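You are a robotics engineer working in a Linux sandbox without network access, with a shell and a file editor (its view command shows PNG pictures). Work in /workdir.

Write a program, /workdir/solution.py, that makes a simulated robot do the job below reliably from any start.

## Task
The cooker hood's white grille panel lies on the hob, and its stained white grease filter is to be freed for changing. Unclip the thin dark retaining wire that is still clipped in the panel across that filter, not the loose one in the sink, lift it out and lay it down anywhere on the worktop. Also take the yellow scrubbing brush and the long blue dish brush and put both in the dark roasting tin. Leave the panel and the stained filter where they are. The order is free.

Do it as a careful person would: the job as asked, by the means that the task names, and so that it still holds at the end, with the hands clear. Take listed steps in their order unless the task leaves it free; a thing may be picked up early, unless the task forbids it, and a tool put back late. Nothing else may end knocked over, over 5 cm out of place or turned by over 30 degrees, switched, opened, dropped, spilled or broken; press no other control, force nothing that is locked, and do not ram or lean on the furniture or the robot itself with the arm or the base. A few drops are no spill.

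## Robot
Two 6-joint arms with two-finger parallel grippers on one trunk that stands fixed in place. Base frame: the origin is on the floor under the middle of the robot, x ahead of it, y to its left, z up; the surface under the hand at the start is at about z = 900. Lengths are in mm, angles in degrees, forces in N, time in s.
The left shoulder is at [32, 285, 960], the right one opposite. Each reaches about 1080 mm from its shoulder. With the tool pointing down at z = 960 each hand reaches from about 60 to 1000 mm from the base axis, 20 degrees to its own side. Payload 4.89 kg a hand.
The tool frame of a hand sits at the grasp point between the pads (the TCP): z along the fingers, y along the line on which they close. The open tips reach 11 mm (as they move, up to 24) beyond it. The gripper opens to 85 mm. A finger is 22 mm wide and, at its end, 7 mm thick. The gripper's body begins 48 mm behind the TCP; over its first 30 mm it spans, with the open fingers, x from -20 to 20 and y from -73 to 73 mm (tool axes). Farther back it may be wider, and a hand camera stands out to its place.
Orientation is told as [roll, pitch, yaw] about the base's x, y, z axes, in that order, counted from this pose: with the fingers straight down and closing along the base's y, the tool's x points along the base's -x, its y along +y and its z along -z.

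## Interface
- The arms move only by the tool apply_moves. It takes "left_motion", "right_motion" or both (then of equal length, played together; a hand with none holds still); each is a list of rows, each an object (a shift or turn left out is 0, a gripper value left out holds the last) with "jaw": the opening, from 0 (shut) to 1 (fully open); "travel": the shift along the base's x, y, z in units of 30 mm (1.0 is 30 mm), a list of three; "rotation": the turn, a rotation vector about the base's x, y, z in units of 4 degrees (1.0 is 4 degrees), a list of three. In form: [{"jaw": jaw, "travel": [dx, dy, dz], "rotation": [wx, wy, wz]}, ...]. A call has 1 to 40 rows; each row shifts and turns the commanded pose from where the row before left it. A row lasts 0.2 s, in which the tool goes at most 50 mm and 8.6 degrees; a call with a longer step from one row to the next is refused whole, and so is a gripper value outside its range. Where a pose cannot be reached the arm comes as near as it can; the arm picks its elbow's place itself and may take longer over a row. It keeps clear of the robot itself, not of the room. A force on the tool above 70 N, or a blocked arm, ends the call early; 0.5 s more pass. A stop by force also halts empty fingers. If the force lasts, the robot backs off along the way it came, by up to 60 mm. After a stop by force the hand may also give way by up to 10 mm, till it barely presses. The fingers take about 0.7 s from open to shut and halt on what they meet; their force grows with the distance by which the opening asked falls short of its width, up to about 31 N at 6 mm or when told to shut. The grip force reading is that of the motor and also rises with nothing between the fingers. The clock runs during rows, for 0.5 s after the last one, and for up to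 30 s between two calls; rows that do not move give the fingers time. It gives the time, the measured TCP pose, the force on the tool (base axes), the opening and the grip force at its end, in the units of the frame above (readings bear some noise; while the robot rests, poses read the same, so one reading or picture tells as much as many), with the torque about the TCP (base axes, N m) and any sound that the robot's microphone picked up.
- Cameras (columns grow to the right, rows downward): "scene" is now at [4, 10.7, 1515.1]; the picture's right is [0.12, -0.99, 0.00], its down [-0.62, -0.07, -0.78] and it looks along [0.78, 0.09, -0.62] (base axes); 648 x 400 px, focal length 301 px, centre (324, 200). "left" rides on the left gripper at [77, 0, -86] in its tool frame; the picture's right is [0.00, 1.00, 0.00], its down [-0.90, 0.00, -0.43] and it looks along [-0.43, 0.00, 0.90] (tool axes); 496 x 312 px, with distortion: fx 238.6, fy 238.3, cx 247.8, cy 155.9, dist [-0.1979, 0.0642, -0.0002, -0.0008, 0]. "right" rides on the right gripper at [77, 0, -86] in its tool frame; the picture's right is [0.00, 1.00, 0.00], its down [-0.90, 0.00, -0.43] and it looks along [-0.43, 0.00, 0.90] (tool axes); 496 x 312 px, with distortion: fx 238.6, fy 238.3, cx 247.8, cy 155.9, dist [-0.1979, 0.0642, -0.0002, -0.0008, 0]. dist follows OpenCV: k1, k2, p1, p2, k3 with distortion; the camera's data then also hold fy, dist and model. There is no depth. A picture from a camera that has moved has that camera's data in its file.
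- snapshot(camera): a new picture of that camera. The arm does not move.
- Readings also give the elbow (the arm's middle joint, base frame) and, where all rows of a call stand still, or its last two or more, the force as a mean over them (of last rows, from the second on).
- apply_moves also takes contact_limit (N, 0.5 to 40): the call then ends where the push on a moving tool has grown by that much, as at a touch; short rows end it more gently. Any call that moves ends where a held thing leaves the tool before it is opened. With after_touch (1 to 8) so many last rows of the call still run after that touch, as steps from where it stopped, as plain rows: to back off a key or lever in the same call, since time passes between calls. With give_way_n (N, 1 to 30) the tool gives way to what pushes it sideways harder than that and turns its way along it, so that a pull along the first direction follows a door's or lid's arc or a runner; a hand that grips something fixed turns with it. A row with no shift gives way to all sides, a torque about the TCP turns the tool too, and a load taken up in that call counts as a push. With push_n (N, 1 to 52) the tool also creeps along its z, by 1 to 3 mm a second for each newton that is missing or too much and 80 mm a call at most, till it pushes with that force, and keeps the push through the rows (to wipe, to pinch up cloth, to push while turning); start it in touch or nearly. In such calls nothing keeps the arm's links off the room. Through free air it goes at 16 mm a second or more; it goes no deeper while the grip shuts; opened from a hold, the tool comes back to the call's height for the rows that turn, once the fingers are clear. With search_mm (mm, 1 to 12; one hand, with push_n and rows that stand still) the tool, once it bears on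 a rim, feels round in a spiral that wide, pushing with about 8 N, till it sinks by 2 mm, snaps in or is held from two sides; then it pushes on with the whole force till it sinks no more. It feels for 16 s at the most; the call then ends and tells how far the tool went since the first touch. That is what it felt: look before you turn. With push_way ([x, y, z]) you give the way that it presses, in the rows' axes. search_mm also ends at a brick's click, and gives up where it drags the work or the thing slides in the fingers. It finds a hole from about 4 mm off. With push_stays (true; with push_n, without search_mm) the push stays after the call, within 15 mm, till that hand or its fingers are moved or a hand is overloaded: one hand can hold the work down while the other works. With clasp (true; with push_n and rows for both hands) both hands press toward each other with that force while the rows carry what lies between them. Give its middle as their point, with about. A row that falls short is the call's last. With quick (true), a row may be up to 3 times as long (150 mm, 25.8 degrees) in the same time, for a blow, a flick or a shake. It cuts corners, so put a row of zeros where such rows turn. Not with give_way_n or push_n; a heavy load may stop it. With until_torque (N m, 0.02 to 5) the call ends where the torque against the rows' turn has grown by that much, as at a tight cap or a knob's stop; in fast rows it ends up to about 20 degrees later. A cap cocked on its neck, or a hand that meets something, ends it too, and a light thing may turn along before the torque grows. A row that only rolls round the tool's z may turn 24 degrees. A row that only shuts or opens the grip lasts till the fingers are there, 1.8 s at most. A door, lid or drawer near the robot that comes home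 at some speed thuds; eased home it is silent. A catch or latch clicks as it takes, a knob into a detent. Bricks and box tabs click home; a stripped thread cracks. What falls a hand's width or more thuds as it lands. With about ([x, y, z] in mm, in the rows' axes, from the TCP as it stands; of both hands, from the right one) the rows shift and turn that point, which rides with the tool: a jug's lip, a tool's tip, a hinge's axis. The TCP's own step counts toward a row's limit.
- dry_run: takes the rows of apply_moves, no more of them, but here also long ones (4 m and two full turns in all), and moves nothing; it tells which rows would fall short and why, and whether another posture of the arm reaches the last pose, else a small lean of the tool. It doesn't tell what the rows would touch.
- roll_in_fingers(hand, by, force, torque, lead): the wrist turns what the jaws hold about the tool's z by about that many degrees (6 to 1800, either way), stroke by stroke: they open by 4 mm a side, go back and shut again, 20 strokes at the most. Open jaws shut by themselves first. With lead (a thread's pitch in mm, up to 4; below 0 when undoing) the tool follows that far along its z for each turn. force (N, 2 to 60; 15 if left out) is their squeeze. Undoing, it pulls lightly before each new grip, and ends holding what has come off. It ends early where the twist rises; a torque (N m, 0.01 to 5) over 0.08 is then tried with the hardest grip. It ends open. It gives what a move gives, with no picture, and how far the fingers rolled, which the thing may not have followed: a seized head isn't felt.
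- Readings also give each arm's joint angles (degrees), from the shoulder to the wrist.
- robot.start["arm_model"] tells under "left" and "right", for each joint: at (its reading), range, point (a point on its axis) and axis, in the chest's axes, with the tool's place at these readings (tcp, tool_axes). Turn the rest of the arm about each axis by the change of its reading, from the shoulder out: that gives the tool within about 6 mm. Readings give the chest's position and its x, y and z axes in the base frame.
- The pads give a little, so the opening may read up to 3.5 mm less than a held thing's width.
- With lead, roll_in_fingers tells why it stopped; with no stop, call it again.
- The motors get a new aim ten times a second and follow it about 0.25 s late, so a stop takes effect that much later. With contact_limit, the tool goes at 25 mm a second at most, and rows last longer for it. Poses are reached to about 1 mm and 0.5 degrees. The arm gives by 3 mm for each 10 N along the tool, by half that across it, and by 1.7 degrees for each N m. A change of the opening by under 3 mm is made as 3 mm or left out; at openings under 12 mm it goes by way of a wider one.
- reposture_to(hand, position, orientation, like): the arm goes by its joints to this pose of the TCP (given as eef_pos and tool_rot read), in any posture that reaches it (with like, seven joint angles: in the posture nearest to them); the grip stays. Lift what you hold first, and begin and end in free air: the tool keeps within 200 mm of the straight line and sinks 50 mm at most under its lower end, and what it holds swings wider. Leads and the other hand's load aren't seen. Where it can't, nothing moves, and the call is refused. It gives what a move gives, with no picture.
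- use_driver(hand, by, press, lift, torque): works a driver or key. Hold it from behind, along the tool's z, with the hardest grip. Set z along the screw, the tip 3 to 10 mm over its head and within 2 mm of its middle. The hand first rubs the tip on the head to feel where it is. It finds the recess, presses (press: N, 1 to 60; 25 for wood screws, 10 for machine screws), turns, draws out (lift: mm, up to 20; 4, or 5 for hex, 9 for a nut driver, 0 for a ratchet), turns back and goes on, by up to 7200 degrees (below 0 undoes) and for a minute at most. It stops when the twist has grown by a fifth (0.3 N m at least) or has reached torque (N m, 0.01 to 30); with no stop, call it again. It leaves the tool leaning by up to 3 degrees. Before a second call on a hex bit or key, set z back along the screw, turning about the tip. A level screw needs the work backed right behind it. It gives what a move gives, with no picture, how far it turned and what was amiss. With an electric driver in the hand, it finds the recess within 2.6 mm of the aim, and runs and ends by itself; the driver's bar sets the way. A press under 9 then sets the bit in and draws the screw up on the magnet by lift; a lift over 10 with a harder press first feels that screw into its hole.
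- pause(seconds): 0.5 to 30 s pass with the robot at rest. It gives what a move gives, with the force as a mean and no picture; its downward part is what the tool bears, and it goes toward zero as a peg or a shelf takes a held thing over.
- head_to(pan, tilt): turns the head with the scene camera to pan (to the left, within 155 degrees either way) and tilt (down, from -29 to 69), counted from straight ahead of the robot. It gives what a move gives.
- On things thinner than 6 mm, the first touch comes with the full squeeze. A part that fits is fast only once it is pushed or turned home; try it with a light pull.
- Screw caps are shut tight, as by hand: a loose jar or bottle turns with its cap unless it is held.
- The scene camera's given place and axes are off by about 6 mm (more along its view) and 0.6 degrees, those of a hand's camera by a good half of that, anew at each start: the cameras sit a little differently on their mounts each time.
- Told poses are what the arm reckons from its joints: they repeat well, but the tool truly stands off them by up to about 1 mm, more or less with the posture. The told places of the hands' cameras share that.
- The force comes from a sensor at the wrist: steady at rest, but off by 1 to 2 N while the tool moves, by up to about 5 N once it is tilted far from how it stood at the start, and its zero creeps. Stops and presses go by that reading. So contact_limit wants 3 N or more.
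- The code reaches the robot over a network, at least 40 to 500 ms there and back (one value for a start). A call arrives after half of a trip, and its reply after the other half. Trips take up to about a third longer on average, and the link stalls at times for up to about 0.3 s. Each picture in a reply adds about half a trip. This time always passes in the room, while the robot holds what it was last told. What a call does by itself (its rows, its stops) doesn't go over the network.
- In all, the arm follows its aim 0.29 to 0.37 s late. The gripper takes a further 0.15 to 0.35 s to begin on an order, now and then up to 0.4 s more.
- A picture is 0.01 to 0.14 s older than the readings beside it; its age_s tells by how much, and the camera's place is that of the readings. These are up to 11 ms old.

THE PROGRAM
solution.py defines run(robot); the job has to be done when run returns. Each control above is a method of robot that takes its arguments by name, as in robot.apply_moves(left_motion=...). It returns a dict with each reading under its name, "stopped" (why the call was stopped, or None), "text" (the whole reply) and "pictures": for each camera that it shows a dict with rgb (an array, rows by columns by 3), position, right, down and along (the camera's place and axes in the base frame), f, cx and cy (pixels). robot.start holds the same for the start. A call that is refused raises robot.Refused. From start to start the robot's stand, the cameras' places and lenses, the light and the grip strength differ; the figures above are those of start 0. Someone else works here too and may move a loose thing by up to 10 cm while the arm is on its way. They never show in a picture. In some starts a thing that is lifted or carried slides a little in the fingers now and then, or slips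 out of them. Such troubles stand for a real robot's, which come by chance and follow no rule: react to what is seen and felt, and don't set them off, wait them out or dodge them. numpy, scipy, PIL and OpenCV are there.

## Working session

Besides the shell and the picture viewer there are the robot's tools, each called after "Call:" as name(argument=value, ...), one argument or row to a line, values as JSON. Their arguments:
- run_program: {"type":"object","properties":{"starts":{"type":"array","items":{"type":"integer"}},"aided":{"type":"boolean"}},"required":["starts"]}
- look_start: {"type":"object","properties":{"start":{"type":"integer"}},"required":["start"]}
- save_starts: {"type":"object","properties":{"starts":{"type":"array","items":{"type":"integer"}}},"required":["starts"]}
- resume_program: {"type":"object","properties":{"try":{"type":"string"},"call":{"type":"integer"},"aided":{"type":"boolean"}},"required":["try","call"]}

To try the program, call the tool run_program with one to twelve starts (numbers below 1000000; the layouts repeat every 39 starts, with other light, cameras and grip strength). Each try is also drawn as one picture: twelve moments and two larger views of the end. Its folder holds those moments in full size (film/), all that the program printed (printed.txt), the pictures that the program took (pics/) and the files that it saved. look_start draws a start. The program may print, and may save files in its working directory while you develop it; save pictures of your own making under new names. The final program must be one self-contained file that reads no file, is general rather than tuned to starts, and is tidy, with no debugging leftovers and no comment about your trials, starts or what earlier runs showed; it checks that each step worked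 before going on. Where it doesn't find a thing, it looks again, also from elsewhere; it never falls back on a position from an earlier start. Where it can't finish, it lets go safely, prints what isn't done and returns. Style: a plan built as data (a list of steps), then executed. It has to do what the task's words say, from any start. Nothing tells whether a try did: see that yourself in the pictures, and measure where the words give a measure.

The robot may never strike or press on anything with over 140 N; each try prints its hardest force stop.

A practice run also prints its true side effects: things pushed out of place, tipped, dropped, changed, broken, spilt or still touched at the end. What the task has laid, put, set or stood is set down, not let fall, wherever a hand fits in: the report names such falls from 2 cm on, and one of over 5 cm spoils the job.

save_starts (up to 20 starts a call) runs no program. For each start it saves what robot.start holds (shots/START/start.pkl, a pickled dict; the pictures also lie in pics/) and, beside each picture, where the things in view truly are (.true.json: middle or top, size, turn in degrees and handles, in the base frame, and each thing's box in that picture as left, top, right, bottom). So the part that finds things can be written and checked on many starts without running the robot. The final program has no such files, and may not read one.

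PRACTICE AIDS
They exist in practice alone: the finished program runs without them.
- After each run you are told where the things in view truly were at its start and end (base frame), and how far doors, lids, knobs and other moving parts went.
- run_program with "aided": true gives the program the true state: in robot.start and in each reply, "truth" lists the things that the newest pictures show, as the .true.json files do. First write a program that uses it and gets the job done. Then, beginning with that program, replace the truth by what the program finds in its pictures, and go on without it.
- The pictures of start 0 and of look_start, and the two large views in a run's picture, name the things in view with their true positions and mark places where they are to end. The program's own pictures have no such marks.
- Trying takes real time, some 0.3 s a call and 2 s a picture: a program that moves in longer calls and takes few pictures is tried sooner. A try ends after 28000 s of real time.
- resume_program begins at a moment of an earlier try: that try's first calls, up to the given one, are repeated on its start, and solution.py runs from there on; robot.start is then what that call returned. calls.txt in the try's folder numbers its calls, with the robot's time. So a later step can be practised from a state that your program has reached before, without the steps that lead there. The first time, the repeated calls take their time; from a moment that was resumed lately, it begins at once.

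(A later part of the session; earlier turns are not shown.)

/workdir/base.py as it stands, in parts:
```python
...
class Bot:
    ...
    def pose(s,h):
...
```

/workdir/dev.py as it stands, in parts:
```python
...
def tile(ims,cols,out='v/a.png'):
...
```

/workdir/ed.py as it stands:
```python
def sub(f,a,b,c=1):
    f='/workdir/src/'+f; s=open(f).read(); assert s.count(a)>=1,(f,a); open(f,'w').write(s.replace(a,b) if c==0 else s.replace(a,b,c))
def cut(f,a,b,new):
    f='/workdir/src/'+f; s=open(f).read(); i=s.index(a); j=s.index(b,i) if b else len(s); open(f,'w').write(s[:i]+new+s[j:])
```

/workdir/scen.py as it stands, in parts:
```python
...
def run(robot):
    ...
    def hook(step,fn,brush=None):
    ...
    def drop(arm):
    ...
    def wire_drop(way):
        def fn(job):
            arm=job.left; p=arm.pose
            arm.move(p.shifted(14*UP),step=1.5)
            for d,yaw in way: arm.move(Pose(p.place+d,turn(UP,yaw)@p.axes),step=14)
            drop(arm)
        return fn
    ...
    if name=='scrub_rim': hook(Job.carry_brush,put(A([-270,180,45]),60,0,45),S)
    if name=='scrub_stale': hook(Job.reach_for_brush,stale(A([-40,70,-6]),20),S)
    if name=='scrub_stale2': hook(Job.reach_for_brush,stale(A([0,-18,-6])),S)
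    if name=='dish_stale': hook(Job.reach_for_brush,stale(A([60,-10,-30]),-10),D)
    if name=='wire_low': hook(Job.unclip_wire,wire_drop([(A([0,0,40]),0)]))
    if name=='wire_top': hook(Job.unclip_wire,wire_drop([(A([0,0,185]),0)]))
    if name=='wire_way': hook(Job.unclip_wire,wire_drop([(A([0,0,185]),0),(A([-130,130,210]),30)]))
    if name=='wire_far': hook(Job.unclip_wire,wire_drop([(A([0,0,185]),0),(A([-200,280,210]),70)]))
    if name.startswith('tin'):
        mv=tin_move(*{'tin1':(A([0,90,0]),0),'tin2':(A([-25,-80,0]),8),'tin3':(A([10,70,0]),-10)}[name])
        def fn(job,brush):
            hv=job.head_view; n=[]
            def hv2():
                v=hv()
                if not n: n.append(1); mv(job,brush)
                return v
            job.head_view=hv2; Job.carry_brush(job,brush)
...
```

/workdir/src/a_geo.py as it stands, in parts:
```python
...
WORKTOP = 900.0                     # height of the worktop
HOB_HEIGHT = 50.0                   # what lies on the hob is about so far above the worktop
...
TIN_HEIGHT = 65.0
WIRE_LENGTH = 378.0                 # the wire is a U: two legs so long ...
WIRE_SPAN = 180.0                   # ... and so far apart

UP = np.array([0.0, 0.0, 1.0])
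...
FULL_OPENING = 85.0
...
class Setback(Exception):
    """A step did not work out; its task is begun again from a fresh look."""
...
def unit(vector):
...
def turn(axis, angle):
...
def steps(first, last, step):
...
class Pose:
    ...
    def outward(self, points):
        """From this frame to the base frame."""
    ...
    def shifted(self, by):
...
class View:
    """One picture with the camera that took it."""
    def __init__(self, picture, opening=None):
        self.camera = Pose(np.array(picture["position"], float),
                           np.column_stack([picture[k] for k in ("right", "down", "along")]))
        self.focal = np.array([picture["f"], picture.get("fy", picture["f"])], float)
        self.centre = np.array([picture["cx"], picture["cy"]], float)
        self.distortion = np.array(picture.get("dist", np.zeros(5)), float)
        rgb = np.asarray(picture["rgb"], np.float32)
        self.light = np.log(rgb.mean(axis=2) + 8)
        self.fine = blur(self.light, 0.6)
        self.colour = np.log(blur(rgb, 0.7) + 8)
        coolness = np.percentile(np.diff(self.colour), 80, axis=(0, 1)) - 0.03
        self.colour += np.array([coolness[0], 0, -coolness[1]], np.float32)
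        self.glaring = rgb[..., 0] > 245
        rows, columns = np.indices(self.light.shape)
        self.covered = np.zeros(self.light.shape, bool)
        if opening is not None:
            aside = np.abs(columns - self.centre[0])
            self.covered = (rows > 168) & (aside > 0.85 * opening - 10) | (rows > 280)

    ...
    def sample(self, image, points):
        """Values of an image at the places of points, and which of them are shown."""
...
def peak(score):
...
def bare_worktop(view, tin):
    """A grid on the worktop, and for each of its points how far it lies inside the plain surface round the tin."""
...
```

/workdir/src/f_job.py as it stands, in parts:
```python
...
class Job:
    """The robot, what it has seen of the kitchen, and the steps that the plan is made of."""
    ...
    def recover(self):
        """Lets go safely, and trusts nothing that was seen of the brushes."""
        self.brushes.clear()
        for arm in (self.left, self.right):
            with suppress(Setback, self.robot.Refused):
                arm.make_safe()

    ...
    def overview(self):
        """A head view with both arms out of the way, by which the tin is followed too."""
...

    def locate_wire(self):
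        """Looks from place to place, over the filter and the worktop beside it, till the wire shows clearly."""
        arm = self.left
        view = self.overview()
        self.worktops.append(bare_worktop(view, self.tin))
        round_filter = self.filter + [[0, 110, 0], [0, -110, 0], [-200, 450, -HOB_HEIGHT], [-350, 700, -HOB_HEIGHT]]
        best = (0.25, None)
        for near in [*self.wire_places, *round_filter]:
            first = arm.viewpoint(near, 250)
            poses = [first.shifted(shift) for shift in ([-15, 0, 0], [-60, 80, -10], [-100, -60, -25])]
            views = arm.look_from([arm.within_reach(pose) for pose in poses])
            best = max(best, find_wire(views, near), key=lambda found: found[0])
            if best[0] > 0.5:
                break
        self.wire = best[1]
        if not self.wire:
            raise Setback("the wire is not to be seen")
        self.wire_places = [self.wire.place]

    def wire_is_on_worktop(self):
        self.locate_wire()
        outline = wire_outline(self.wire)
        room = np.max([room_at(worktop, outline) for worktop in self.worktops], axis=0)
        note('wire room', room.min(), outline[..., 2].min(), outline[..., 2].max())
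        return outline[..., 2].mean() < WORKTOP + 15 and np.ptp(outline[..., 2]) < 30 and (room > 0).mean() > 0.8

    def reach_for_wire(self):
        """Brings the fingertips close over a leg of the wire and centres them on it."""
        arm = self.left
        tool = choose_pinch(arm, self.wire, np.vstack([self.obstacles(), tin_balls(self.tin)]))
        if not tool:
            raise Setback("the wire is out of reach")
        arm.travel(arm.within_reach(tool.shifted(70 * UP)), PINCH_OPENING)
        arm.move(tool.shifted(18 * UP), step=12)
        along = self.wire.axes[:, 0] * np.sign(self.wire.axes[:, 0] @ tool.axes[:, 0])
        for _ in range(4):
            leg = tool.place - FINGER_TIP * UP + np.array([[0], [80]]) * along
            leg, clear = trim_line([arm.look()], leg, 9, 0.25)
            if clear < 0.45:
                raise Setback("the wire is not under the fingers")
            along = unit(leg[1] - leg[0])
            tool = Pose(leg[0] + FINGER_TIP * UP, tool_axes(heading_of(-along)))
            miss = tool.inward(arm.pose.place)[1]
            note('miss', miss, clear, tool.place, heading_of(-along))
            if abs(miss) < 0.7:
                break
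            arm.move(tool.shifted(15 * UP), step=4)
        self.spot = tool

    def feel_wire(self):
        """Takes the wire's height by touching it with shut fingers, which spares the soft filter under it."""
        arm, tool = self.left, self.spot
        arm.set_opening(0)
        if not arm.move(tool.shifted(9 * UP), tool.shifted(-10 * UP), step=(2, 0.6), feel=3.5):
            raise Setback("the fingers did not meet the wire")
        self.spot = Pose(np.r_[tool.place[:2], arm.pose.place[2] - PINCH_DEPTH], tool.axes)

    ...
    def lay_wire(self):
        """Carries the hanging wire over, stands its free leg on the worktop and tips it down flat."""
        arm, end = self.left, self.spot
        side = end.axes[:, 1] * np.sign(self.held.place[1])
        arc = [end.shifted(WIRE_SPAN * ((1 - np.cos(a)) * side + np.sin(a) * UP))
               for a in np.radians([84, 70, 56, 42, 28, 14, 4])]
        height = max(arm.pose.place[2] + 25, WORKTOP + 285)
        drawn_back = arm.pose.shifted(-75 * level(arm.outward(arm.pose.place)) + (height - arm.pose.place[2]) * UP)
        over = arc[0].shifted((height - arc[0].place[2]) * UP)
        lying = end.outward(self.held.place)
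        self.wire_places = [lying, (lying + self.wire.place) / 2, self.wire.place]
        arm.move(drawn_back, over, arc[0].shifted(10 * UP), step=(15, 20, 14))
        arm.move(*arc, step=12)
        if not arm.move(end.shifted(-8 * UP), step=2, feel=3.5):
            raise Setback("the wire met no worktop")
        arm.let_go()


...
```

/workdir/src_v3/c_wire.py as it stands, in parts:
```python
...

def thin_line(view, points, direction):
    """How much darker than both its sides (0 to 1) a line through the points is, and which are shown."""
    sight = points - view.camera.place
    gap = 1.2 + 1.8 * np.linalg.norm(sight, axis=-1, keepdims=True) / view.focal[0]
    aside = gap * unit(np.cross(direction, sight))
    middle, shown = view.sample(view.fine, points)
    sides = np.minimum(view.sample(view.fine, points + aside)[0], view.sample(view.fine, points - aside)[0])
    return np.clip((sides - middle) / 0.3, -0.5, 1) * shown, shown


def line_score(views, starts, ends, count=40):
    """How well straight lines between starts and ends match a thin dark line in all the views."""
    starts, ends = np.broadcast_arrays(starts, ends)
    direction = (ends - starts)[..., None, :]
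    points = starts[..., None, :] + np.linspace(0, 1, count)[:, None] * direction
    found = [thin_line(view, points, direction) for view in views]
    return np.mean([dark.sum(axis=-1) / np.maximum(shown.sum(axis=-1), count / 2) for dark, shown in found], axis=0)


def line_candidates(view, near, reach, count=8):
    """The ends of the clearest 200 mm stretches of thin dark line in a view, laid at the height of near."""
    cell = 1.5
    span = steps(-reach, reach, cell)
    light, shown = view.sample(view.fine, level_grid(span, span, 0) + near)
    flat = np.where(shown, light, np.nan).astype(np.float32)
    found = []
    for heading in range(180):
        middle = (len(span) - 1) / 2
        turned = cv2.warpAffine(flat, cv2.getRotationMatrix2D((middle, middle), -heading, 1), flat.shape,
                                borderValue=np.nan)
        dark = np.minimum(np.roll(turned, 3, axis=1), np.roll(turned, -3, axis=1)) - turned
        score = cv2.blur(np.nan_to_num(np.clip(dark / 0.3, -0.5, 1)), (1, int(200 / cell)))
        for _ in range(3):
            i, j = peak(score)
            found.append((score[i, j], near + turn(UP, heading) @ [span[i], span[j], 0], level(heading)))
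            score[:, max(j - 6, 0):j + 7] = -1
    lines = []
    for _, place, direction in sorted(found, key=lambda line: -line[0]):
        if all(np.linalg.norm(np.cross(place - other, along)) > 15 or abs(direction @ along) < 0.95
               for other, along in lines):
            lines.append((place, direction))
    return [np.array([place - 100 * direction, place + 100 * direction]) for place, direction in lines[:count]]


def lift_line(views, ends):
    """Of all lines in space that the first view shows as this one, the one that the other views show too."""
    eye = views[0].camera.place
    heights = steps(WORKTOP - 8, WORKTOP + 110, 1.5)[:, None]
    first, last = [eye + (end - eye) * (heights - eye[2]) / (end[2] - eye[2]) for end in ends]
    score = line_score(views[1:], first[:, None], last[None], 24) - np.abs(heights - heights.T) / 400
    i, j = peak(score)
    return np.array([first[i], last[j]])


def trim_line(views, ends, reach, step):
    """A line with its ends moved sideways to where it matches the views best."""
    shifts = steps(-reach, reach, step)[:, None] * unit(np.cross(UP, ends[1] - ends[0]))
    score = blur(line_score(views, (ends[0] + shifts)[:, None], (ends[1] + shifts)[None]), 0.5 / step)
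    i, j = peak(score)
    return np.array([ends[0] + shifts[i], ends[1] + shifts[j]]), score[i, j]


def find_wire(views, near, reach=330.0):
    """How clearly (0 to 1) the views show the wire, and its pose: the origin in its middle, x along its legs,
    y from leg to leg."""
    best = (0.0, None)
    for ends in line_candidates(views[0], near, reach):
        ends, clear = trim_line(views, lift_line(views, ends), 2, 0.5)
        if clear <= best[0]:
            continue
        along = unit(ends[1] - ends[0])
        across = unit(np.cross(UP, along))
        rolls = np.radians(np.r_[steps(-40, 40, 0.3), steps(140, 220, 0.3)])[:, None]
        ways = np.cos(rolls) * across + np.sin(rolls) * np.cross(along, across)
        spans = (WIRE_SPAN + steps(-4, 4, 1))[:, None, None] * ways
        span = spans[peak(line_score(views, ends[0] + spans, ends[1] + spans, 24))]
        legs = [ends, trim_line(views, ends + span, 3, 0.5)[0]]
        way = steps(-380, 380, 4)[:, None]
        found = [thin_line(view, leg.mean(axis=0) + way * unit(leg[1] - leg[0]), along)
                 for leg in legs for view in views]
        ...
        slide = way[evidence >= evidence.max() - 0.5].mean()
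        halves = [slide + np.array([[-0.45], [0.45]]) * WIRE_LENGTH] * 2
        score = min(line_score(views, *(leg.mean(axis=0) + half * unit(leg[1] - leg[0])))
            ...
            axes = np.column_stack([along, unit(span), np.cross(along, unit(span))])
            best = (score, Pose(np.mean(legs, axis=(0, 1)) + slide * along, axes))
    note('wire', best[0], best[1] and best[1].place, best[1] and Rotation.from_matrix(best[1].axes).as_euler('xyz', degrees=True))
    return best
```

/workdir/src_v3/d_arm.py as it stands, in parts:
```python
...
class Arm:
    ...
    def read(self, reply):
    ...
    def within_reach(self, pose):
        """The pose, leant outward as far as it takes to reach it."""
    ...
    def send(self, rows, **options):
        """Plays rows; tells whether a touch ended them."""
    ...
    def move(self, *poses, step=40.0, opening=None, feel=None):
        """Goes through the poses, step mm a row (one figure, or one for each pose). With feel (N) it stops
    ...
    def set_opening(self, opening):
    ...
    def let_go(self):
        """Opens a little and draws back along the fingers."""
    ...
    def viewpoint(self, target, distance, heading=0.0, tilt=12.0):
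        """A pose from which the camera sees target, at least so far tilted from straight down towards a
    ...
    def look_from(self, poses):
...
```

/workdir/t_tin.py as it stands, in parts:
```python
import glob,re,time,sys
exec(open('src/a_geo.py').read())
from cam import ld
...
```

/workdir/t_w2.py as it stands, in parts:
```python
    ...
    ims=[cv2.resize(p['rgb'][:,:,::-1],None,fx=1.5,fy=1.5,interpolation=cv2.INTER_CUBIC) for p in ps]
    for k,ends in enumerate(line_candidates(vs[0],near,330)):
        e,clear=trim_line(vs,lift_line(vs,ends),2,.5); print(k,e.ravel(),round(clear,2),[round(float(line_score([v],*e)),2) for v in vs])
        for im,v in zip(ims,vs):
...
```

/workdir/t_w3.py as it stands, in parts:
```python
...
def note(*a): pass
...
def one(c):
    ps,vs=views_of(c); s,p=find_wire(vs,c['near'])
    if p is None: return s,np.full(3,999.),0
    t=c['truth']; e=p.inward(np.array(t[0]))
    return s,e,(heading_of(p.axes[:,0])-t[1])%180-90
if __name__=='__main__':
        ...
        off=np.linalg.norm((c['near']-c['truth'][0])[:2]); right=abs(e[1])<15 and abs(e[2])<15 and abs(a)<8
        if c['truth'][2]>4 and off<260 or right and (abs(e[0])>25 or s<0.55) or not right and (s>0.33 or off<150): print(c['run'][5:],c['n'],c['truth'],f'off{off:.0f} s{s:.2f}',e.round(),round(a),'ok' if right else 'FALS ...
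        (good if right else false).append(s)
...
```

```bash
cd /workdir && cat > t_mask.py <<'EOF'
exec(open('cases.py').read().split("if __name__")[0])
d='runs/026_start0'
files=sorted(f for f in glob.glob(d+'/pics/*.png') if not os.path.basename(f).startswith('000'))
n=0; op={'l':85,'r':85}; got={}
for l in open(d+'/log.txt'):
    if l[:3] in('r t','l t'): op[l[0]]=float(re.search(r' o(-?[\d.]+) ',l)[1])
    m=re.match(r'\s+PIC (\d+) (\w+)',l)
    if m and m[2]!='scene': got.setdefault((m[2],round(op[m[2][0]])),files[int(m[1])-1])
print(got.keys())
ims=[]
for (s,o),f in got.items():
    p=ld(f); v=View(p,o); im=p['rgb'][:,:,::-1].copy()
    cv2.drawContours(im,cv2.findContours(v.covered.astype(np.uint8),cv2.RETR_LIST,cv2.CHAIN_APPROX_NONE)[0],-1,(0,0,255),1); ims.append(im)
tile(ims[:9],3)
EOF
cat > e1.py <<'EOF'
from ed import *
sub('a_geo.py','''            aside = np.abs(columns - self.centre[0])
            self.covered = (rows > 168) & (aside > 0.85 * opening - 10) | (rows > 280)''','''            aside = np.abs(columns - self.centre[0]) - 0.85 * opening
            down = rows - 168 - 20 * (opening / FULL_OPENING) ** 2
            self.covered = (down > 0) & (aside > -10) & (aside < 50 + 1.6 * down) | (rows > 280)''')
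EOF
python3 e1.py; python3 t_mask.py
```

```text
dict_keys([('right', 85), ('right', 38), ('right', 46), ('left', 85), ('left', 15), ('left', 14)])
```

View /workdir/v/a.png

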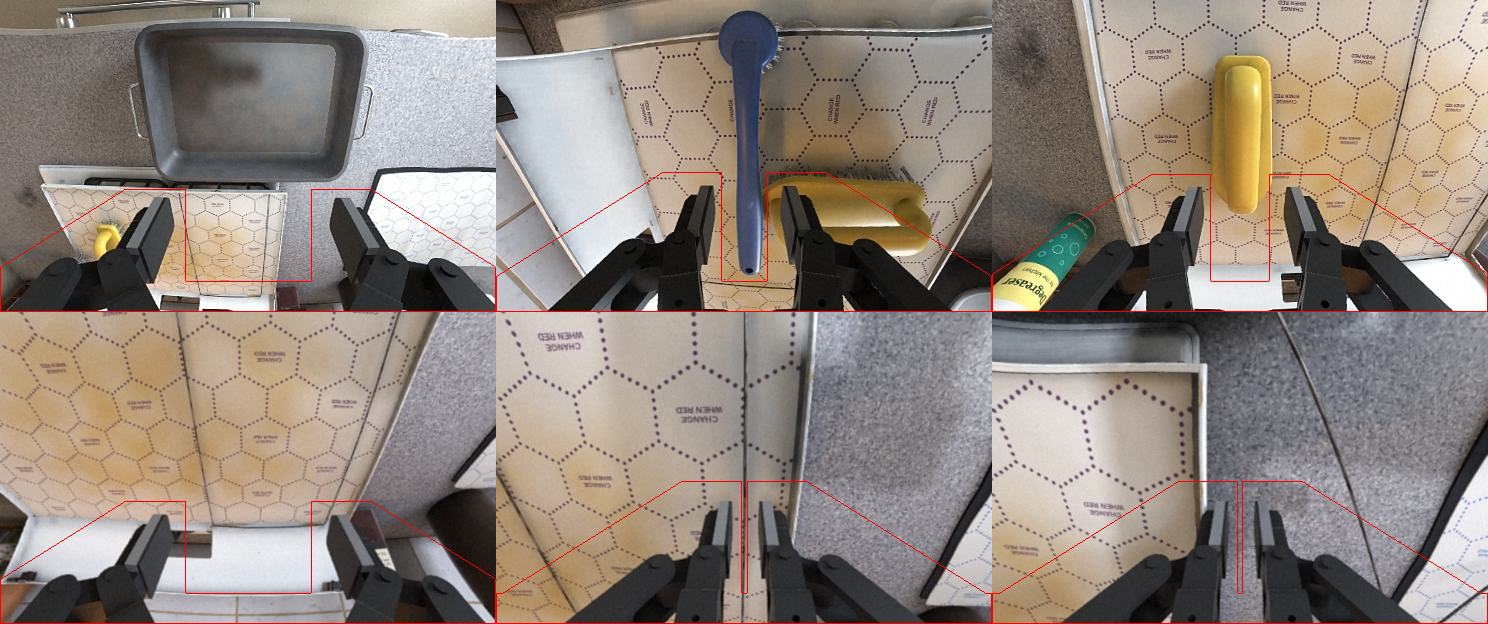

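```bash
cd /workdir && cat > e1.py <<'EOF'
from ed import *
sub('a_geo.py','20 * (opening / FULL_OPENING) ** 2','12 * (opening / FULL_OPENING) ** 2')
sub('a_geo.py','aside < 50 + 1.6 * down','aside < 25 + 1.4 * down')
cut('c_wire.py','def thin_line','def line_score','''def thin_line(view, points, direction):
    """How much (0 to 1) a line through the points stands out from both its sides, and which are shown.
    The wire looks darker than what it lies on, but may glint where that is dark itself."""
    sight = points - view.camera.place
    gap = 1.2 + 1.8 * np.linalg.norm(sight, axis=-1, keepdims=True) / view.focal[0]
    aside = gap * unit(np.cross(direction, sight))
    middle, shown = view.sample(view.fine, points)
    sides = [view.sample(view.fine, points + way * aside)[0] for way in (1, -1)]
    darker, lighter = np.minimum(*sides) - middle, middle - np.maximum(*sides)
    glints = (np.maximum(*sides) < np.log(115)) & (lighter > darker)
    return np.clip(np.where(glints, lighter, darker) / 0.3, -0.5, 1) * shown, shown


''')
cut('c_wire.py','        way = steps(-380, 380, 4)','        halves =','''        way = steps(-380, 380, 1)[:, None]
        lines = [leg.mean(axis=0) + way * unit(leg[1] - leg[0]) for leg in legs]
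        found = [thin_line(view, line, along) for line in lines for view in views]
        evidence = sum(dark - 0.4 * clear * shown for dark, shown in found) / len(views)
        bar = maximum_filter1d(line_score(views, *lines, 24), 7)
        bar = np.maximum(np.roll(bar, WIRE_LENGTH // 2), np.roll(bar, -WIRE_LENGTH // 2))
        evidence = np.convolve(evidence, np.ones(WIRE_LENGTH), "same") + 2 * WIRE_SPAN * np.maximum(bar - 0.2, 0)
        slide = way[evidence >= evidence.max() - 1].mean()
''')
sub('a_geo.py','WIRE_LENGTH = 378.0                 #','WIRE_LENGTH = 378                   #')
sub('a_geo.py','WIRE_SPAN = 180.0                   #','WIRE_SPAN = 180                     #')
EOF
python3 e1.py; time python3 t_w3.py
```

```text
019_start24 47 ([851.0, 289.0, 938.0], -87.0, 17) off142 s0.79 [ 7. -0.  2.] 1 ok
022_start32 46 ([697.0, 425.0, 936.0], -63.0, 19) off176 s0.72 [ 2.  1. -2.] -1 ok
022_start32 51 ([692.0, 420.0, 936.0], -63.0, 19) off10 s0.49 [5. 1. 1.] -1 ok
022_start32 56 ([691.0, 420.0, 936.0], -63.0, 18) off111 s0.43 [1. 1. 2.] -1 ok
022_start33 39 ([911.0, 147.0, 954.0], -90.0, 0) off6 s0.23 [128.   7. -73.] 0 FALSE
023_start32 47 ([696.0, 419.0, 937.0], -59.0, 14) off26 s0.21 [7. 1. 1.] -1 ok
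023_start32 55 ([696.0, 419.0, 937.0], -59.0, 14) off71 s0.68 [-2.  0.  1.] 0 ok
023_start32 61 ([690.0, 415.0, 936.0], -59.0, 18) off114 s0.37 [2. 1. 2.] 0 ok
023_start32 78 ([690.0, 415.0, 936.0], -59.0, 18) off138 s0.65 [-2.  1.  0.] 0 ok
023_start32 118 ([683.0, 412.0, 938.0], -59.0, 15) off148 s0.61 [2. 0. 1.] -1 ok
023_start32 124 ([685.0, 402.0, 936.0], -60.0, 19) off12 s0.47 [-3. -2. -5.] -1 ok
023_start32 133 ([685.0, 402.0, 936.0], -60.0, 19) off45 s0.28 [1. 3. 5.] 0 ok
023_start33 38 ([911.0, 147.0, 954.0], -90.0, 0) off6 s0.28 [ 49. 244. -20.] 1 FALSE
024_start31 51 ([552.0, 646.0, 902.0], 0.0, 0) off3 s0.49 [-1. -0. -5.] -1 ok
024_start31 60 ([552.0, 646.0, 902.0], 0.0, 0) off669 s0.36 [-286.  287.   -1.] 90 FALSE
024_start31 69 ([552.0, 646.0, 902.0], 0.0, 0) off36 s0.23 [  10. -167.   37.] 1 FALSE
026_start0 47 ([691.0, 375.0, 936.0], -58.0, 18) off29 s0.26 [-3.  1.  0.] -1 ok
026_start0 55 ([691.0, 375.0, 936.0], -58.0, 18) off70 s0.45 [ 2.  1. -2.] -1 ok
026_start0 61 ([691.0, 374.0, 937.0], -59.0, 17) off99 s0.32 [ 0.  2. -1.] 0 ok
026_start0 81 ([692.0, 373.0, 937.0], -59.0, 15) off203 s0.31 [-157. -245.   61.] -30 FALSE
026_start1 48 ([750.0, 416.0, 942.0], -59.0, 12) off18 s0.41 [ 5.  1. -2.] 0 ok
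026_start1 56 ([750.0, 416.0, 942.0], -59.0, 12) off115 s0.54 [-1.  0. -4.] 0 ok
026_start2 47 ([615.0, 537.0, 937.0], -16.0, 10) off105 s0.34 [-1. -2. 10.] -1 ok
026_start2 50 ([615.0, 537.0, 937.0], -16.0, 10) off192 s0.12 [80. -2. -5.] -3 ok
026_start2 56 ([615.0, 536.0, 936.0], -17.0, 9) off135 s0.23 [-13.  -2.  -6.] -1 ok
026_start2 81 ([615.0, 536.0, 936.0], -17.0, 9) off105 s0.13 [-202.   84.  -97.] -76 FALSE
84 right 51 [12. 32. 68. 92.] false 33 [21. 30. 36.]
real	2m15.667s
user	3m46.515s
sys	0m31.964s
```

```bash
cd /workdir && python3 t_w2.py runs/024_start31 69
```

```text
[571.7 676.3 899.8] ([552.0, 646.0, 902.0], 0.0, 0)
0 [463.1 626.8 895.  467.3 827.8 899.5] 0.58 [0.79, 0.78, 0.31]
1 [ 701.9  896.6  901.   712.3 1095.3  901. ] 0.4 [0.77, -0.01, 0.46]
2 [643.  455.  895.  639.1 659.5 902.5] 0.61 [0.61, 0.73, 0.55]
3 [418.8 832.9 902.5 617.3 836.3 901. ] 0.65 [0.78, 0.58, 0.68]
4 [798.7 806.7 898.  600.  839.7 898. ] 0.14 [0.29, -0.07, 0.24]
5 [599.2 390.4 892.  394.6 400.7 896.5] 0.16 [0.37, 0.0, 0.12]
6 [295.3 804.6 893.5 497.1 836.2 901. ] 0.14 [0.18, 0.11, 0.15]
7 [604.4 372.5 952.  554.6 521.  952. ] 0.01 [0.06, -0.01, 0.01]
   wire 0.23 [719.1 640.6 864.4] [-154.9   -2.1   91.1]
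```

View /workdir/v/a.png

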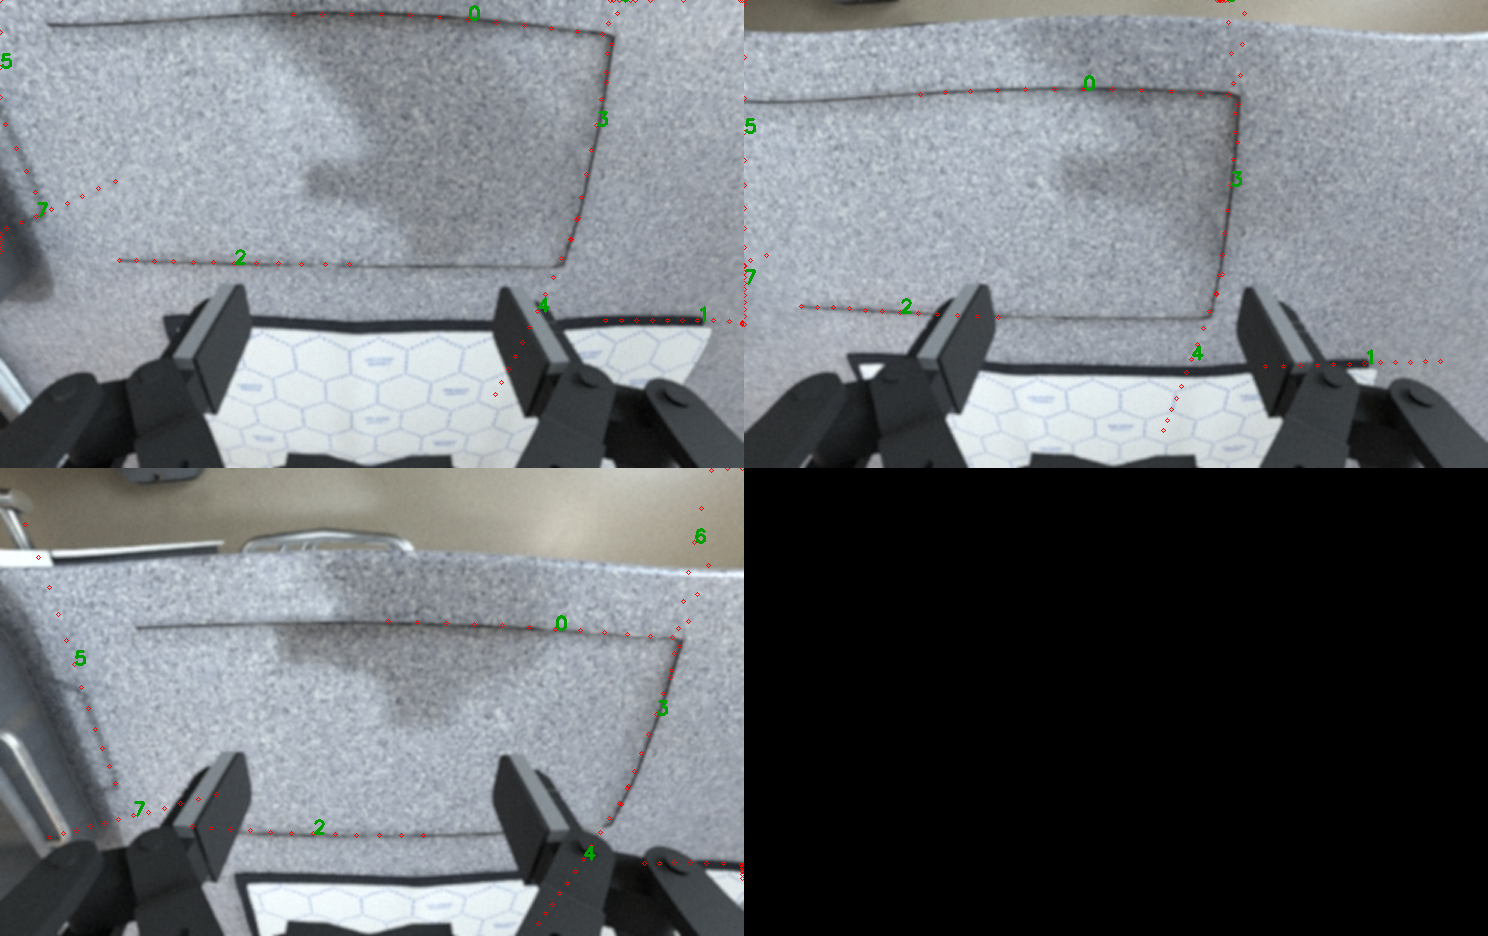

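```bash
cd /workdir && cat > e1.py <<'EOF'
from ed import *
cut('c_wire.py','def lift_line','def trim_line','''def lift_line(views, ends, reach):
    """Of the lines in space that the first view shows as this one, with ends up to reach higher or lower,
    the one that the other views show too."""
    eye = views[0].camera.place
    rises = steps(-reach, reach, 1.5)[:, None]
    first, last = [end + (end - eye) * rises / (end[2] - eye[2]) for end in ends]
    score = line_score(views[1:], first[:, None], last[None], 24) - np.abs(rises - rises.T) / 400
    i, j = peak(score)
    return np.array([first[i], last[j]])


''')
cut('c_wire.py','def find_wire',None,'''def fit_line(views, ends, aside, up):
    """A line with its ends moved so far sideways and up or down as suits the views best, and its score."""
    ends, _ = trim_line(views[:1], ends, aside, 0.5)
    return trim_line(views, lift_line(views, ends, up), 2, 0.5)


def other_leg(views, ends):
    """The line beside a stretch of one leg that is most like the wire's other leg."""
    along = unit(ends[1] - ends[0])
    across = unit(np.cross(UP, along))
    rolls = np.radians(np.r_[steps(-40, 40, 0.3), steps(140, 220, 0.3)])[:, None]
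    ways = np.cos(rolls) * across + np.sin(rolls) * np.cross(along, across)
    spans = (WIRE_SPAN + steps(-4, 4, 1))[:, None, None] * ways
    return ends + spans[peak(line_score(views, ends[0] + spans, ends[1] + spans, 24))]


def whole_legs(views, stretches, clear):
    """Stretches of both legs drawn out to where the legs end and the bar between them lies."""
    way = steps(-380, 380, 1)[:, None]
    lines = [ends.mean(axis=0) + way * unit(ends[1] - ends[0]) for ends in stretches]
    found = [thin_line(view, line, line[1] - line[0]) for line in lines for view in views]
    evidence = sum(dark - 0.4 * clear * shown for dark, shown in found) / len(views)
    bar = maximum_filter1d(line_score(views, *lines, 24), 7)
    half = WIRE_LENGTH // 2
    bar = np.maximum(np.roll(bar, half), np.roll(bar, -half))
    evidence = np.convolve(evidence, np.ones(WIRE_LENGTH), "same") + 2 * WIRE_SPAN * np.maximum(bar - 0.2, 0)
    middle = half + np.argmax(evidence[half:-half])
    return [line[[middle - half + 15, middle + half - 15]] for line in lines]


def find_wire(views, near):
    """How clearly (0 to 1) the views show the wire, and its pose: the origin in its middle, x along its legs,
    y from leg to leg."""
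    best = (0.0, None)
    for ends in line_candidates(views[0], np.r_[near[:2], WORKTOP + HOB_HEIGHT]):
        ends, clear = fit_line(views, ends, 1, 58)
        if clear <= 0.7 * best[0]:
            continue
        stretches = [ends, trim_line(views, other_leg(views, ends), 3, 0.5)[0]]
        legs, scores = zip(*[fit_line(views, leg, 5, 9) for leg in whole_legs(views, stretches, clear)])
        if min(scores) > best[0]:
            along = unit(np.diff(legs, axis=1).sum(axis=(0, 1)))
            normal = unit(np.cross(along, (legs[1] - legs[0]).mean(axis=0)))
            axes = np.column_stack([along, np.cross(normal, along), normal])
            best = (min(scores), Pose(np.mean(legs, axis=(0, 1)), axes))
    note('wire', best[0], best[1] and best[1].place, best[1] and Rotation.from_matrix(best[1].axes).as_euler('xyz', degrees=True))
    return best
''')
sub('c_wire.py','def line_candidates(view, near, reach, count=8):','def line_candidates(view, near, reach=300, count=8):')
EOF
python3 e1.py; sed -i 's/lift_line(vs,ends)/lift_line(vs,ends,58)/; s/line_candidates(vs\[0\],near,330)/line_candidates(vs[0],np.r_[near[:2],950])/' t_w2.py; cat >> t_w3.py <<'EOF'
    E=np.array([[*e,a] for c,(s,e,a) in zip(C,R) if c['truth'][2]<4 and s>0.5]); print('flat errors',np.abs(E).mean(0),np.abs(E).max(0))
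EOF
time python3 t_w3.py
```

```text
019_start24 47 ([851.0, 289.0, 938.0], -87.0, 17) off142 s0.82 [9. 0. 2.] 0 ok
022_start32 46 ([697.0, 425.0, 936.0], -63.0, 19) off176 s0.67 [-1. -1. -1.] -1 ok
022_start32 51 ([692.0, 420.0, 936.0], -63.0, 19) off10 s0.51 [ 6.  0. -0.] 0 ok
022_start32 56 ([691.0, 420.0, 936.0], -63.0, 18) off111 s0.43 [ 4. -1. -1.] -1 ok
022_start33 39 ([911.0, 147.0, 954.0], -90.0, 0) off6 s0.31 [ 57. 241. -10.] 0 FALSE
022_start33 50 ([619.0, 600.0, 905.0], -22.0, 2) off607 s0.36 [-227.  235.   18.] -68 FALSE
023_start32 47 ([696.0, 419.0, 937.0], -59.0, 14) off26 s0.34 [ 4. -1. -3.] -1 ok
023_start32 55 ([696.0, 419.0, 937.0], -59.0, 14) off71 s0.63 [-2. -0.  0.] -1 ok
023_start32 61 ([690.0, 415.0, 936.0], -59.0, 18) off114 s0.34 [ 2. -0. -1.] -1 ok
023_start32 78 ([690.0, 415.0, 936.0], -59.0, 18) off138 s0.63 [ 2. -1.  0.] 0 ok
023_start32 118 ([683.0, 412.0, 938.0], -59.0, 15) off148 s0.56 [ 1. -0.  2.] -1 ok
023_start32 124 ([685.0, 402.0, 936.0], -60.0, 19) off12 s0.46 [-1. -1. -1.] -1 ok
023_start32 133 ([685.0, 402.0, 936.0], -60.0, 19) off45 s0.31 [4. 0. 2.] 0 ok
023_start33 38 ([911.0, 147.0, 954.0], -90.0, 0) off6 s0.30 [ 59. 244. -16.] 0 FALSE
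024_start31 51 ([552.0, 646.0, 902.0], 0.0, 0) off3 s0.52 [-1. -1. -3.] -1 ok
024_start31 60 ([552.0, 646.0, 902.0], 0.0, 0) off669 s0.38 [-289.  274.   16.] 89 FALSE
024_start31 69 ([552.0, 646.0, 902.0], 0.0, 0) off36 s0.51 [ 0. -1. -2.] -1 ok
026_start0 47 ([691.0, 375.0, 936.0], -58.0, 18) off29 s0.27 [ 5.  0. -2.] 1 ok
026_start0 55 ([691.0, 375.0, 936.0], -58.0, 18) off70 s0.49 [0. 0. 0.] -1 ok
026_start0 61 ([691.0, 374.0, 937.0], -59.0, 17) off99 s0.34 [-179. -132.   96.] -29 FALSE
026_start0 81 ([692.0, 373.0, 937.0], -59.0, 15) off203 s0.33 [-172. -241.   62.] -31 FALSE
026_start1 48 ([750.0, 416.0, 942.0], -59.0, 12) off18 s0.38 [ 8. -0.  2.] 1 ok
026_start1 56 ([750.0, 416.0, 942.0], -59.0, 12) off115 s0.52 [ 1.  0. -3.] 0 ok
026_start2 47 ([615.0, 537.0, 937.0], -16.0, 10) off105 s0.43 [-0.  0.  4.] -1 ok
026_start2 50 ([615.0, 537.0, 937.0], -16.0, 10) off192 s0.22 [-212. -152.   -6.] 16 FALSE
026_start2 56 ([615.0, 536.0, 936.0], -17.0, 9) off135 s0.25 [-0. -1. -2.] 0 ok
026_start2 81 ([615.0, 536.0, 936.0], -17.0, 9) off105 s0.44 [4. 0. 4.] -1 ok
84 right 51 [25. 38. 70. 90.] false 33 [22. 33. 38.]
flat errors [2.5 0.8 1.7 0.4] [6.4 1.8 4.  1. ]
real	2m21.595s
user	3m57.578s
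sys	0m36.943s
```

```bash
cd /workdir && sed -e 's/^    return s,e,(heading/    L=[[p.outward([x*174,y*90,0]) for x in (-1,1)] for y in (-1,1)]; S=[fit_line(vs,np.array(l),3,3)[1] for l in L]; B=max(trim_line(vs,p.outward([[x*189,-85,0],[x*189,85,0]]),6,1)[1] for x in (-1,1))\n    return s,np.r_[e,max(S)*100,B*100],(heading/' -e 's/np.full(3,999.)/np.full(5,999.)/' -e 's/s>0.33 or off<150/s>0.27 or off<150/' t_w3.py > t_w4.py; python3 t_w4.py
```

```text
019_start24 47 ([851.0, 289.0, 938.0], -87.0, 17) off142 s0.82 [ 9.  0.  2. 86. 17.] 0 ok
022_start32 38 ([697.0, 426.0, 936.0], -63.0, 19) off320 s0.30 [-118.  -32.  -35.   61.    0.] -27 FALSE
022_start32 46 ([697.0, 425.0, 936.0], -63.0, 19) off176 s0.67 [-1. -1. -1. 76. 80.] -1 ok
022_start32 51 ([692.0, 420.0, 936.0], -63.0, 19) off10 s0.51 [ 6.  0. -0. 69. 44.] 0 ok
022_start32 56 ([691.0, 420.0, 936.0], -63.0, 18) off111 s0.43 [ 4. -1. -1. 80. 54.] -1 ok
022_start33 39 ([911.0, 147.0, 954.0], -90.0, 0) off6 s0.31 [ 57. 241. -10.  78.   0.] 0 FALSE
022_start33 50 ([619.0, 600.0, 905.0], -22.0, 2) off607 s0.36 [-227.  235.   18.   31.    0.] -68 FALSE
023_start32 38 ([696.0, 419.0, 937.0], -59.0, 14) off314 s0.29 [-119.  -26.  -36.   56.    0.] -31 FALSE
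023_start32 47 ([696.0, 419.0, 937.0], -59.0, 14) off26 s0.34 [ 4. -1. -3. 71. 52.] -1 ok
023_start32 55 ([696.0, 419.0, 937.0], -59.0, 14) off71 s0.63 [-2. -0.  0. 85. 51.] -1 ok
023_start32 61 ([690.0, 415.0, 936.0], -59.0, 18) off114 s0.34 [ 2. -0. -1. 80. 57.] -1 ok
023_start32 78 ([690.0, 415.0, 936.0], -59.0, 18) off138 s0.63 [ 2. -1.  0. 80. 82.] 0 ok
023_start32 118 ([683.0, 412.0, 938.0], -59.0, 15) off148 s0.56 [ 1. -0.  2. 76. 76.] -1 ok
023_start32 124 ([685.0, 402.0, 936.0], -60.0, 19) off12 s0.46 [-1. -1. -1. 69. 43.] -1 ok
023_start32 127 ([685.0, 402.0, 936.0], -60.0, 19) off363 s0.29 [-171.    2.  -39.   36.    0.] -32 FALSE
023_start32 133 ([685.0, 402.0, 936.0], -60.0, 19) off45 s0.31 [ 4.  0.  2. 43. 52.] 0 ok
023_start33 38 ([911.0, 147.0, 954.0], -90.0, 0) off6 s0.30 [ 59. 244. -16.  77.   0.] 0 FALSE
024_start31 51 ([552.0, 646.0, 902.0], 0.0, 0) off3 s0.52 [-1. -1. -3. 63. 37.] -1 ok
024_start31 57 ([552.0, 646.0, 902.0], 0.0, 0) off614 s0.30 [-319. -259.   -6.   71.    0.] -89 FALSE
024_start31 60 ([552.0, 646.0, 902.0], 0.0, 0) off669 s0.38 [-289.  274.   16.   40.    0.] 89 FALSE
024_start31 69 ([552.0, 646.0, 902.0], 0.0, 0) off36 s0.51 [ 0. -1. -2. 68. 49.] -1 ok
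026_start0 47 ([691.0, 375.0, 936.0], -58.0, 18) off29 s0.27 [ 5.  0. -2. 34. 45.] 1 ok
026_start0 55 ([691.0, 375.0, 936.0], -58.0, 18) off70 s0.49 [ 0.  0.  0. 75. 51.] -1 ok
026_start0 61 ([691.0, 374.0, 937.0], -59.0, 17) off99 s0.34 [-179. -132.   96.   40.    0.] -29 FALSE
026_start0 81 ([692.0, 373.0, 937.0], -59.0, 15) off203 s0.33 [-172. -241.   62.   33.    0.] -31 FALSE
026_start1 39 ([750.0, 416.0, 942.0], -59.0, 12) off311 s0.32 [-126.  -26.  -31.   72.    0.] -30 FALSE
026_start1 48 ([750.0, 416.0, 942.0], -59.0, 12) off18 s0.38 [ 8. -0.  2. 79. 35.] 1 ok
026_start1 56 ([750.0, 416.0, 942.0], -59.0, 12) off115 s0.52 [ 1.  0. -3. 88. 59.] 0 ok
026_start2 38 ([615.0, 537.0, 937.0], -16.0, 10) off460 s0.28 [-217. -137.  -45.   72.    0.] -75 FALSE
026_start2 41 ([615.0, 537.0, 937.0], -16.0, 10) off495 s0.30 [-219. -141.  -50.   26.    0.] -73 FALSE
026_start2 47 ([615.0, 537.0, 937.0], -16.0, 10) off105 s0.43 [-0.  0.  4. 59. 75.] -1 ok
026_start2 50 ([615.0, 537.0, 937.0], -16.0, 10) off192 s0.22 [-212. -152.   -6.   59.   31.] 16 FALSE
026_start2 56 ([615.0, 536.0, 936.0], -17.0, 9) off135 s0.25 [-0. -1. -2. 37. 53.] 0 ok
026_start2 81 ([615.0, 536.0, 936.0], -17.0, 9) off105 s0.44 [ 4.  0.  4. 58. 71.] -1 ok
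84 right 51 [25. 38. 70. 90.] false 33 [22. 33. 38.]
flat errors [ 2.5  0.8  1.7 84.  64.7  0.4] [ 6.4  1.8  4.  96.2 91.8  1. ]
```

```bash
cd /workdir && cat > e1.py <<'EOF'
from ed import *
sub('c_wire.py','line[[middle - half + 15, middle + half - 15]]','line[[middle - half, middle + half - 1]]')
sub('c_wire.py','''        if clear <= 0.7 * best[0]:''','''        if clear <= 0.5 * best[0]:''')
sub('c_wire.py','''        if min(scores) > best[0]:
''','''        bar = max(trim_line(views, np.array(corners), 5, 1)[1] for corners in zip(*legs))
        score = min(scores) + 0.4 * bar
        if score > best[0]:
''')
sub('c_wire.py','best = (min(scores), Pose','best = (score, Pose')
sub('c_wire.py','How clearly (0 to 1) the views show the wire, and its pose: the origin in its middle, x along its legs,\n    y from leg to leg.','How clearly the views show the wire, and its pose: the origin in its middle, x along its legs, y from leg\n    to leg.')
cut('f_job.py','    def locate_wire','    def wire_is_on_worktop','''    def locate_wire(self):
        """Looks from place to place, over the filter and the worktop beside it, till the wire shows clearly."""
        arm = self.left
        view = self.overview()
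        self.worktops.append(bare_worktop(view, self.tin))
        round_filter = self.filter + [[0, 110, 0], [0, -110, 0], [-60, 430, -25], [-220, 330, -25], [-220, 600, -50],
                                      [-350, 700, -50]]
        best = (0.4, None)
        for near in [*self.wire_places, *round_filter]:
            first = arm.viewpoint(near, 250)
            poses = [first.shifted(shift) for shift in ([-15, 0, 0], [-60, 80, -10], [-100, -60, -25])]
            views = arm.look_from([arm.within_reach(pose) for pose in poses])
            best = max(best, find_wire(views, near), key=lambda found: found[0])
            if best[0] > 0.55:
                break
        self.wire = best[1]
        if not self.wire:
            raise Setback("the wire is not to be seen")
        self.wire_places = [self.wire.place]

''')
sub('f_job.py','''        self.brushes.clear()
        for arm''','''        self.brushes.clear()
        if self.left.holding:
            self.wire_places.insert(0, np.r_[self.left.pose.place[:2], WORKTOP + HOB_HEIGHT] + [60, 0, 0])
        for arm''')
sub('f_job.py','''        """Lets go safely, and trusts nothing that was seen of the brushes."""''','''        """Lets go safely. The brushes have to be found anew, and a wire that was held lies under the hand."""''')
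sub('f_job.py','''        arm.move(tool.shifted(18 * UP), step=12)
''','''        if arm.move(tool.shifted(18 * UP), step=5, feel=4):
            raise Setback("something is in the way of the fingers")
''')
sub('f_job.py','''        if not arm.move(tool.shifted(9 * UP), tool.shifted(-10 * UP), step=(2, 0.6), feel=3.5):
            raise Setback("the fingers did not meet the wire")
''','''        arm.move(tool.shifted(9 * UP), tool.shifted(-10 * UP), step=(2, 0.6), feel=3.5)
''')
sub('f_job.py','''        """Takes the wire's height by touching it with shut fingers, which spares the soft filter under it."""''','''        """Takes the wire's height by touching it with shut fingers, which spares the soft filter under it.
        A loose wire with air under it gives way unfelt, and is pinched deeper."""''')
sub('f_job.py','''        lying = end.outward(self.held.place)
        self.wire_places = [lying, (lying + self.wire.place) / 2, self.wire.place]
        arm.move(drawn_back''','''        arm.move(drawn_back''')
sub('f_job.py','''            raise Setback("the wire met no worktop")
        arm.let_go()''','''            raise Setback("the wire met no worktop")
        self.wire_places.insert(0, end.outward(self.held.place))
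        arm.let_go()''')
s=open('scen.py').read()
s=s.replace("""            for d,yaw in way: arm.move(Pose(p.place+d,turn(UP,yaw)@p.axes),step=14)
            drop(arm)""","""            for d,yaw in way: arm.move(arm.within_reach(Pose(p.place+d,turn(UP,yaw)@p.axes)),step=14)
            arm.holding=False; arm.set_opening(20); arm.send([{'jaw':.25}]*5); arm.set_opening(0); arm.holding=True; raise Setback('test drop')""")
s=s.replace("    if name.startswith('tin'):","""    if name=='wire_back': hook(Job.unclip_wire,wire_drop([(A([0,0,185]),0),(A([-75,10,210]),0)]))
    if name=='wire_mid': hook(Job.unclip_wire,wire_drop([(A([0,0,185]),0),(A([-75,10,210]),0),(A([-110,70,210]),-15)]))
    if name=='wire_way2': hook(Job.unclip_wire,wire_drop([(A([0,0,185]),0),(A([-75,10,210]),0),(A([-160,190,210]),-40)]))
    if name.startswith('tin'):""")
open('scen.py','w').write(s)
EOF
python3 e1.py; python3 t_w3.py | awk '!/ ok$/ || /s0\.[0-5]/'; grep -h "   spot" runs/025_*/log.txt; python3 mk_test.py 0:wire_way 1:wire_back 2:wire_far 3:wire_mid 4:wire_way2 5:wire_top
```

```text
022_start32 56 ([691.0, 420.0, 936.0], -63.0, 18) off111 s0.59 [ 6.  0. -1.] 0 ok
022_start33 39 ([911.0, 147.0, 954.0], -90.0, 0) off6 s0.27 [ 60. 242.  -8.] -1 FALSE
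022_start33 50 ([619.0, 600.0, 905.0], -22.0, 2) off607 s0.35 [-227.  235.   18.] -68 FALSE
023_start32 47 ([696.0, 419.0, 937.0], -59.0, 14) off26 s0.52 [10. -0. -1.] 0 ok
023_start32 61 ([690.0, 415.0, 936.0], -59.0, 18) off114 s0.55 [ 6. -0. -0.] 0 ok
023_start32 124 ([685.0, 402.0, 936.0], -60.0, 19) off12 s0.57 [-2. -1. -4.] -1 ok
023_start32 133 ([685.0, 402.0, 936.0], -60.0, 19) off45 s0.51 [ 4.  0. -1.] 0 ok
023_start33 38 ([911.0, 147.0, 954.0], -90.0, 0) off6 s0.29 [ 62. 243.  -9.] 0 FALSE
024_start31 60 ([552.0, 646.0, 902.0], 0.0, 0) off669 s0.42 [-288.  275.   15.] 89 FALSE
026_start0 47 ([691.0, 375.0, 936.0], -58.0, 18) off29 s0.44 [-1.  1.  0.] -1 ok
026_start0 61 ([691.0, 374.0, 937.0], -59.0, 17) off99 s0.51 [ 4.  1. -3.] 1 ok
026_start0 81 ([692.0, 373.0, 937.0], -59.0, 15) off203 s0.50 [ 2. -1. -4.] -1 ok
026_start1 48 ([750.0, 416.0, 942.0], -59.0, 12) off18 s0.57 [ 3. -0. -3.] 0 ok
026_start2 50 ([615.0, 537.0, 937.0], -16.0, 10) off192 s0.31 [-210. -151.   -6.] 17 FALSE
026_start2 56 ([615.0, 536.0, 936.0], -17.0, 9) off135 s0.45 [-1. -1. -2.] -1 ok
84 right 53 [ 44.  53.  89. 117.] false 31 [26. 32. 42.]
flat errors [2.8 0.7 1.8 0.3] [7.2 1.4 4.4 0.7]
   spot [400.6 631.  924. ] 90.0 [-29.  -89.4  21.6]
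   spot [448.6 665.5 924. ] 90.0 [-90.5 -89.4  22.8]
   spot [423.7 648.2 924. ] 90.0 [-23.8 -90.3  20.2]
   spot [461.3 669.5 924. ] 90.0 [-86.5 -88.7  23.4]
   spot [412. 624. 924.] 90.0 [-36.  -90.   21.5]
   spot [473.5 575.8 924. ] 90.0 [-84.2 -88.5  22. ]
   spot [411.9 644.2 924. ] 90.0 [-39.8 -90.1  21.6]
   spot [472.1 581.5 924. ] 90.0 [-78.5 -89.9  23.6]
   spot [412.6 650.4 924. ] 90.0 [-33.6 -89.4  23.6]
   spot [461.7 576.2 924. ] 90.0 [-95.8 -88.3  22.8]
   spot [411.3 626.3 924. ] 90.0 [-33.7 -90.7  22.2]
   spot [460.2 570.6 924. ] 90.0 [-89.4 -89.8  24.1]
1424 solution.py
```

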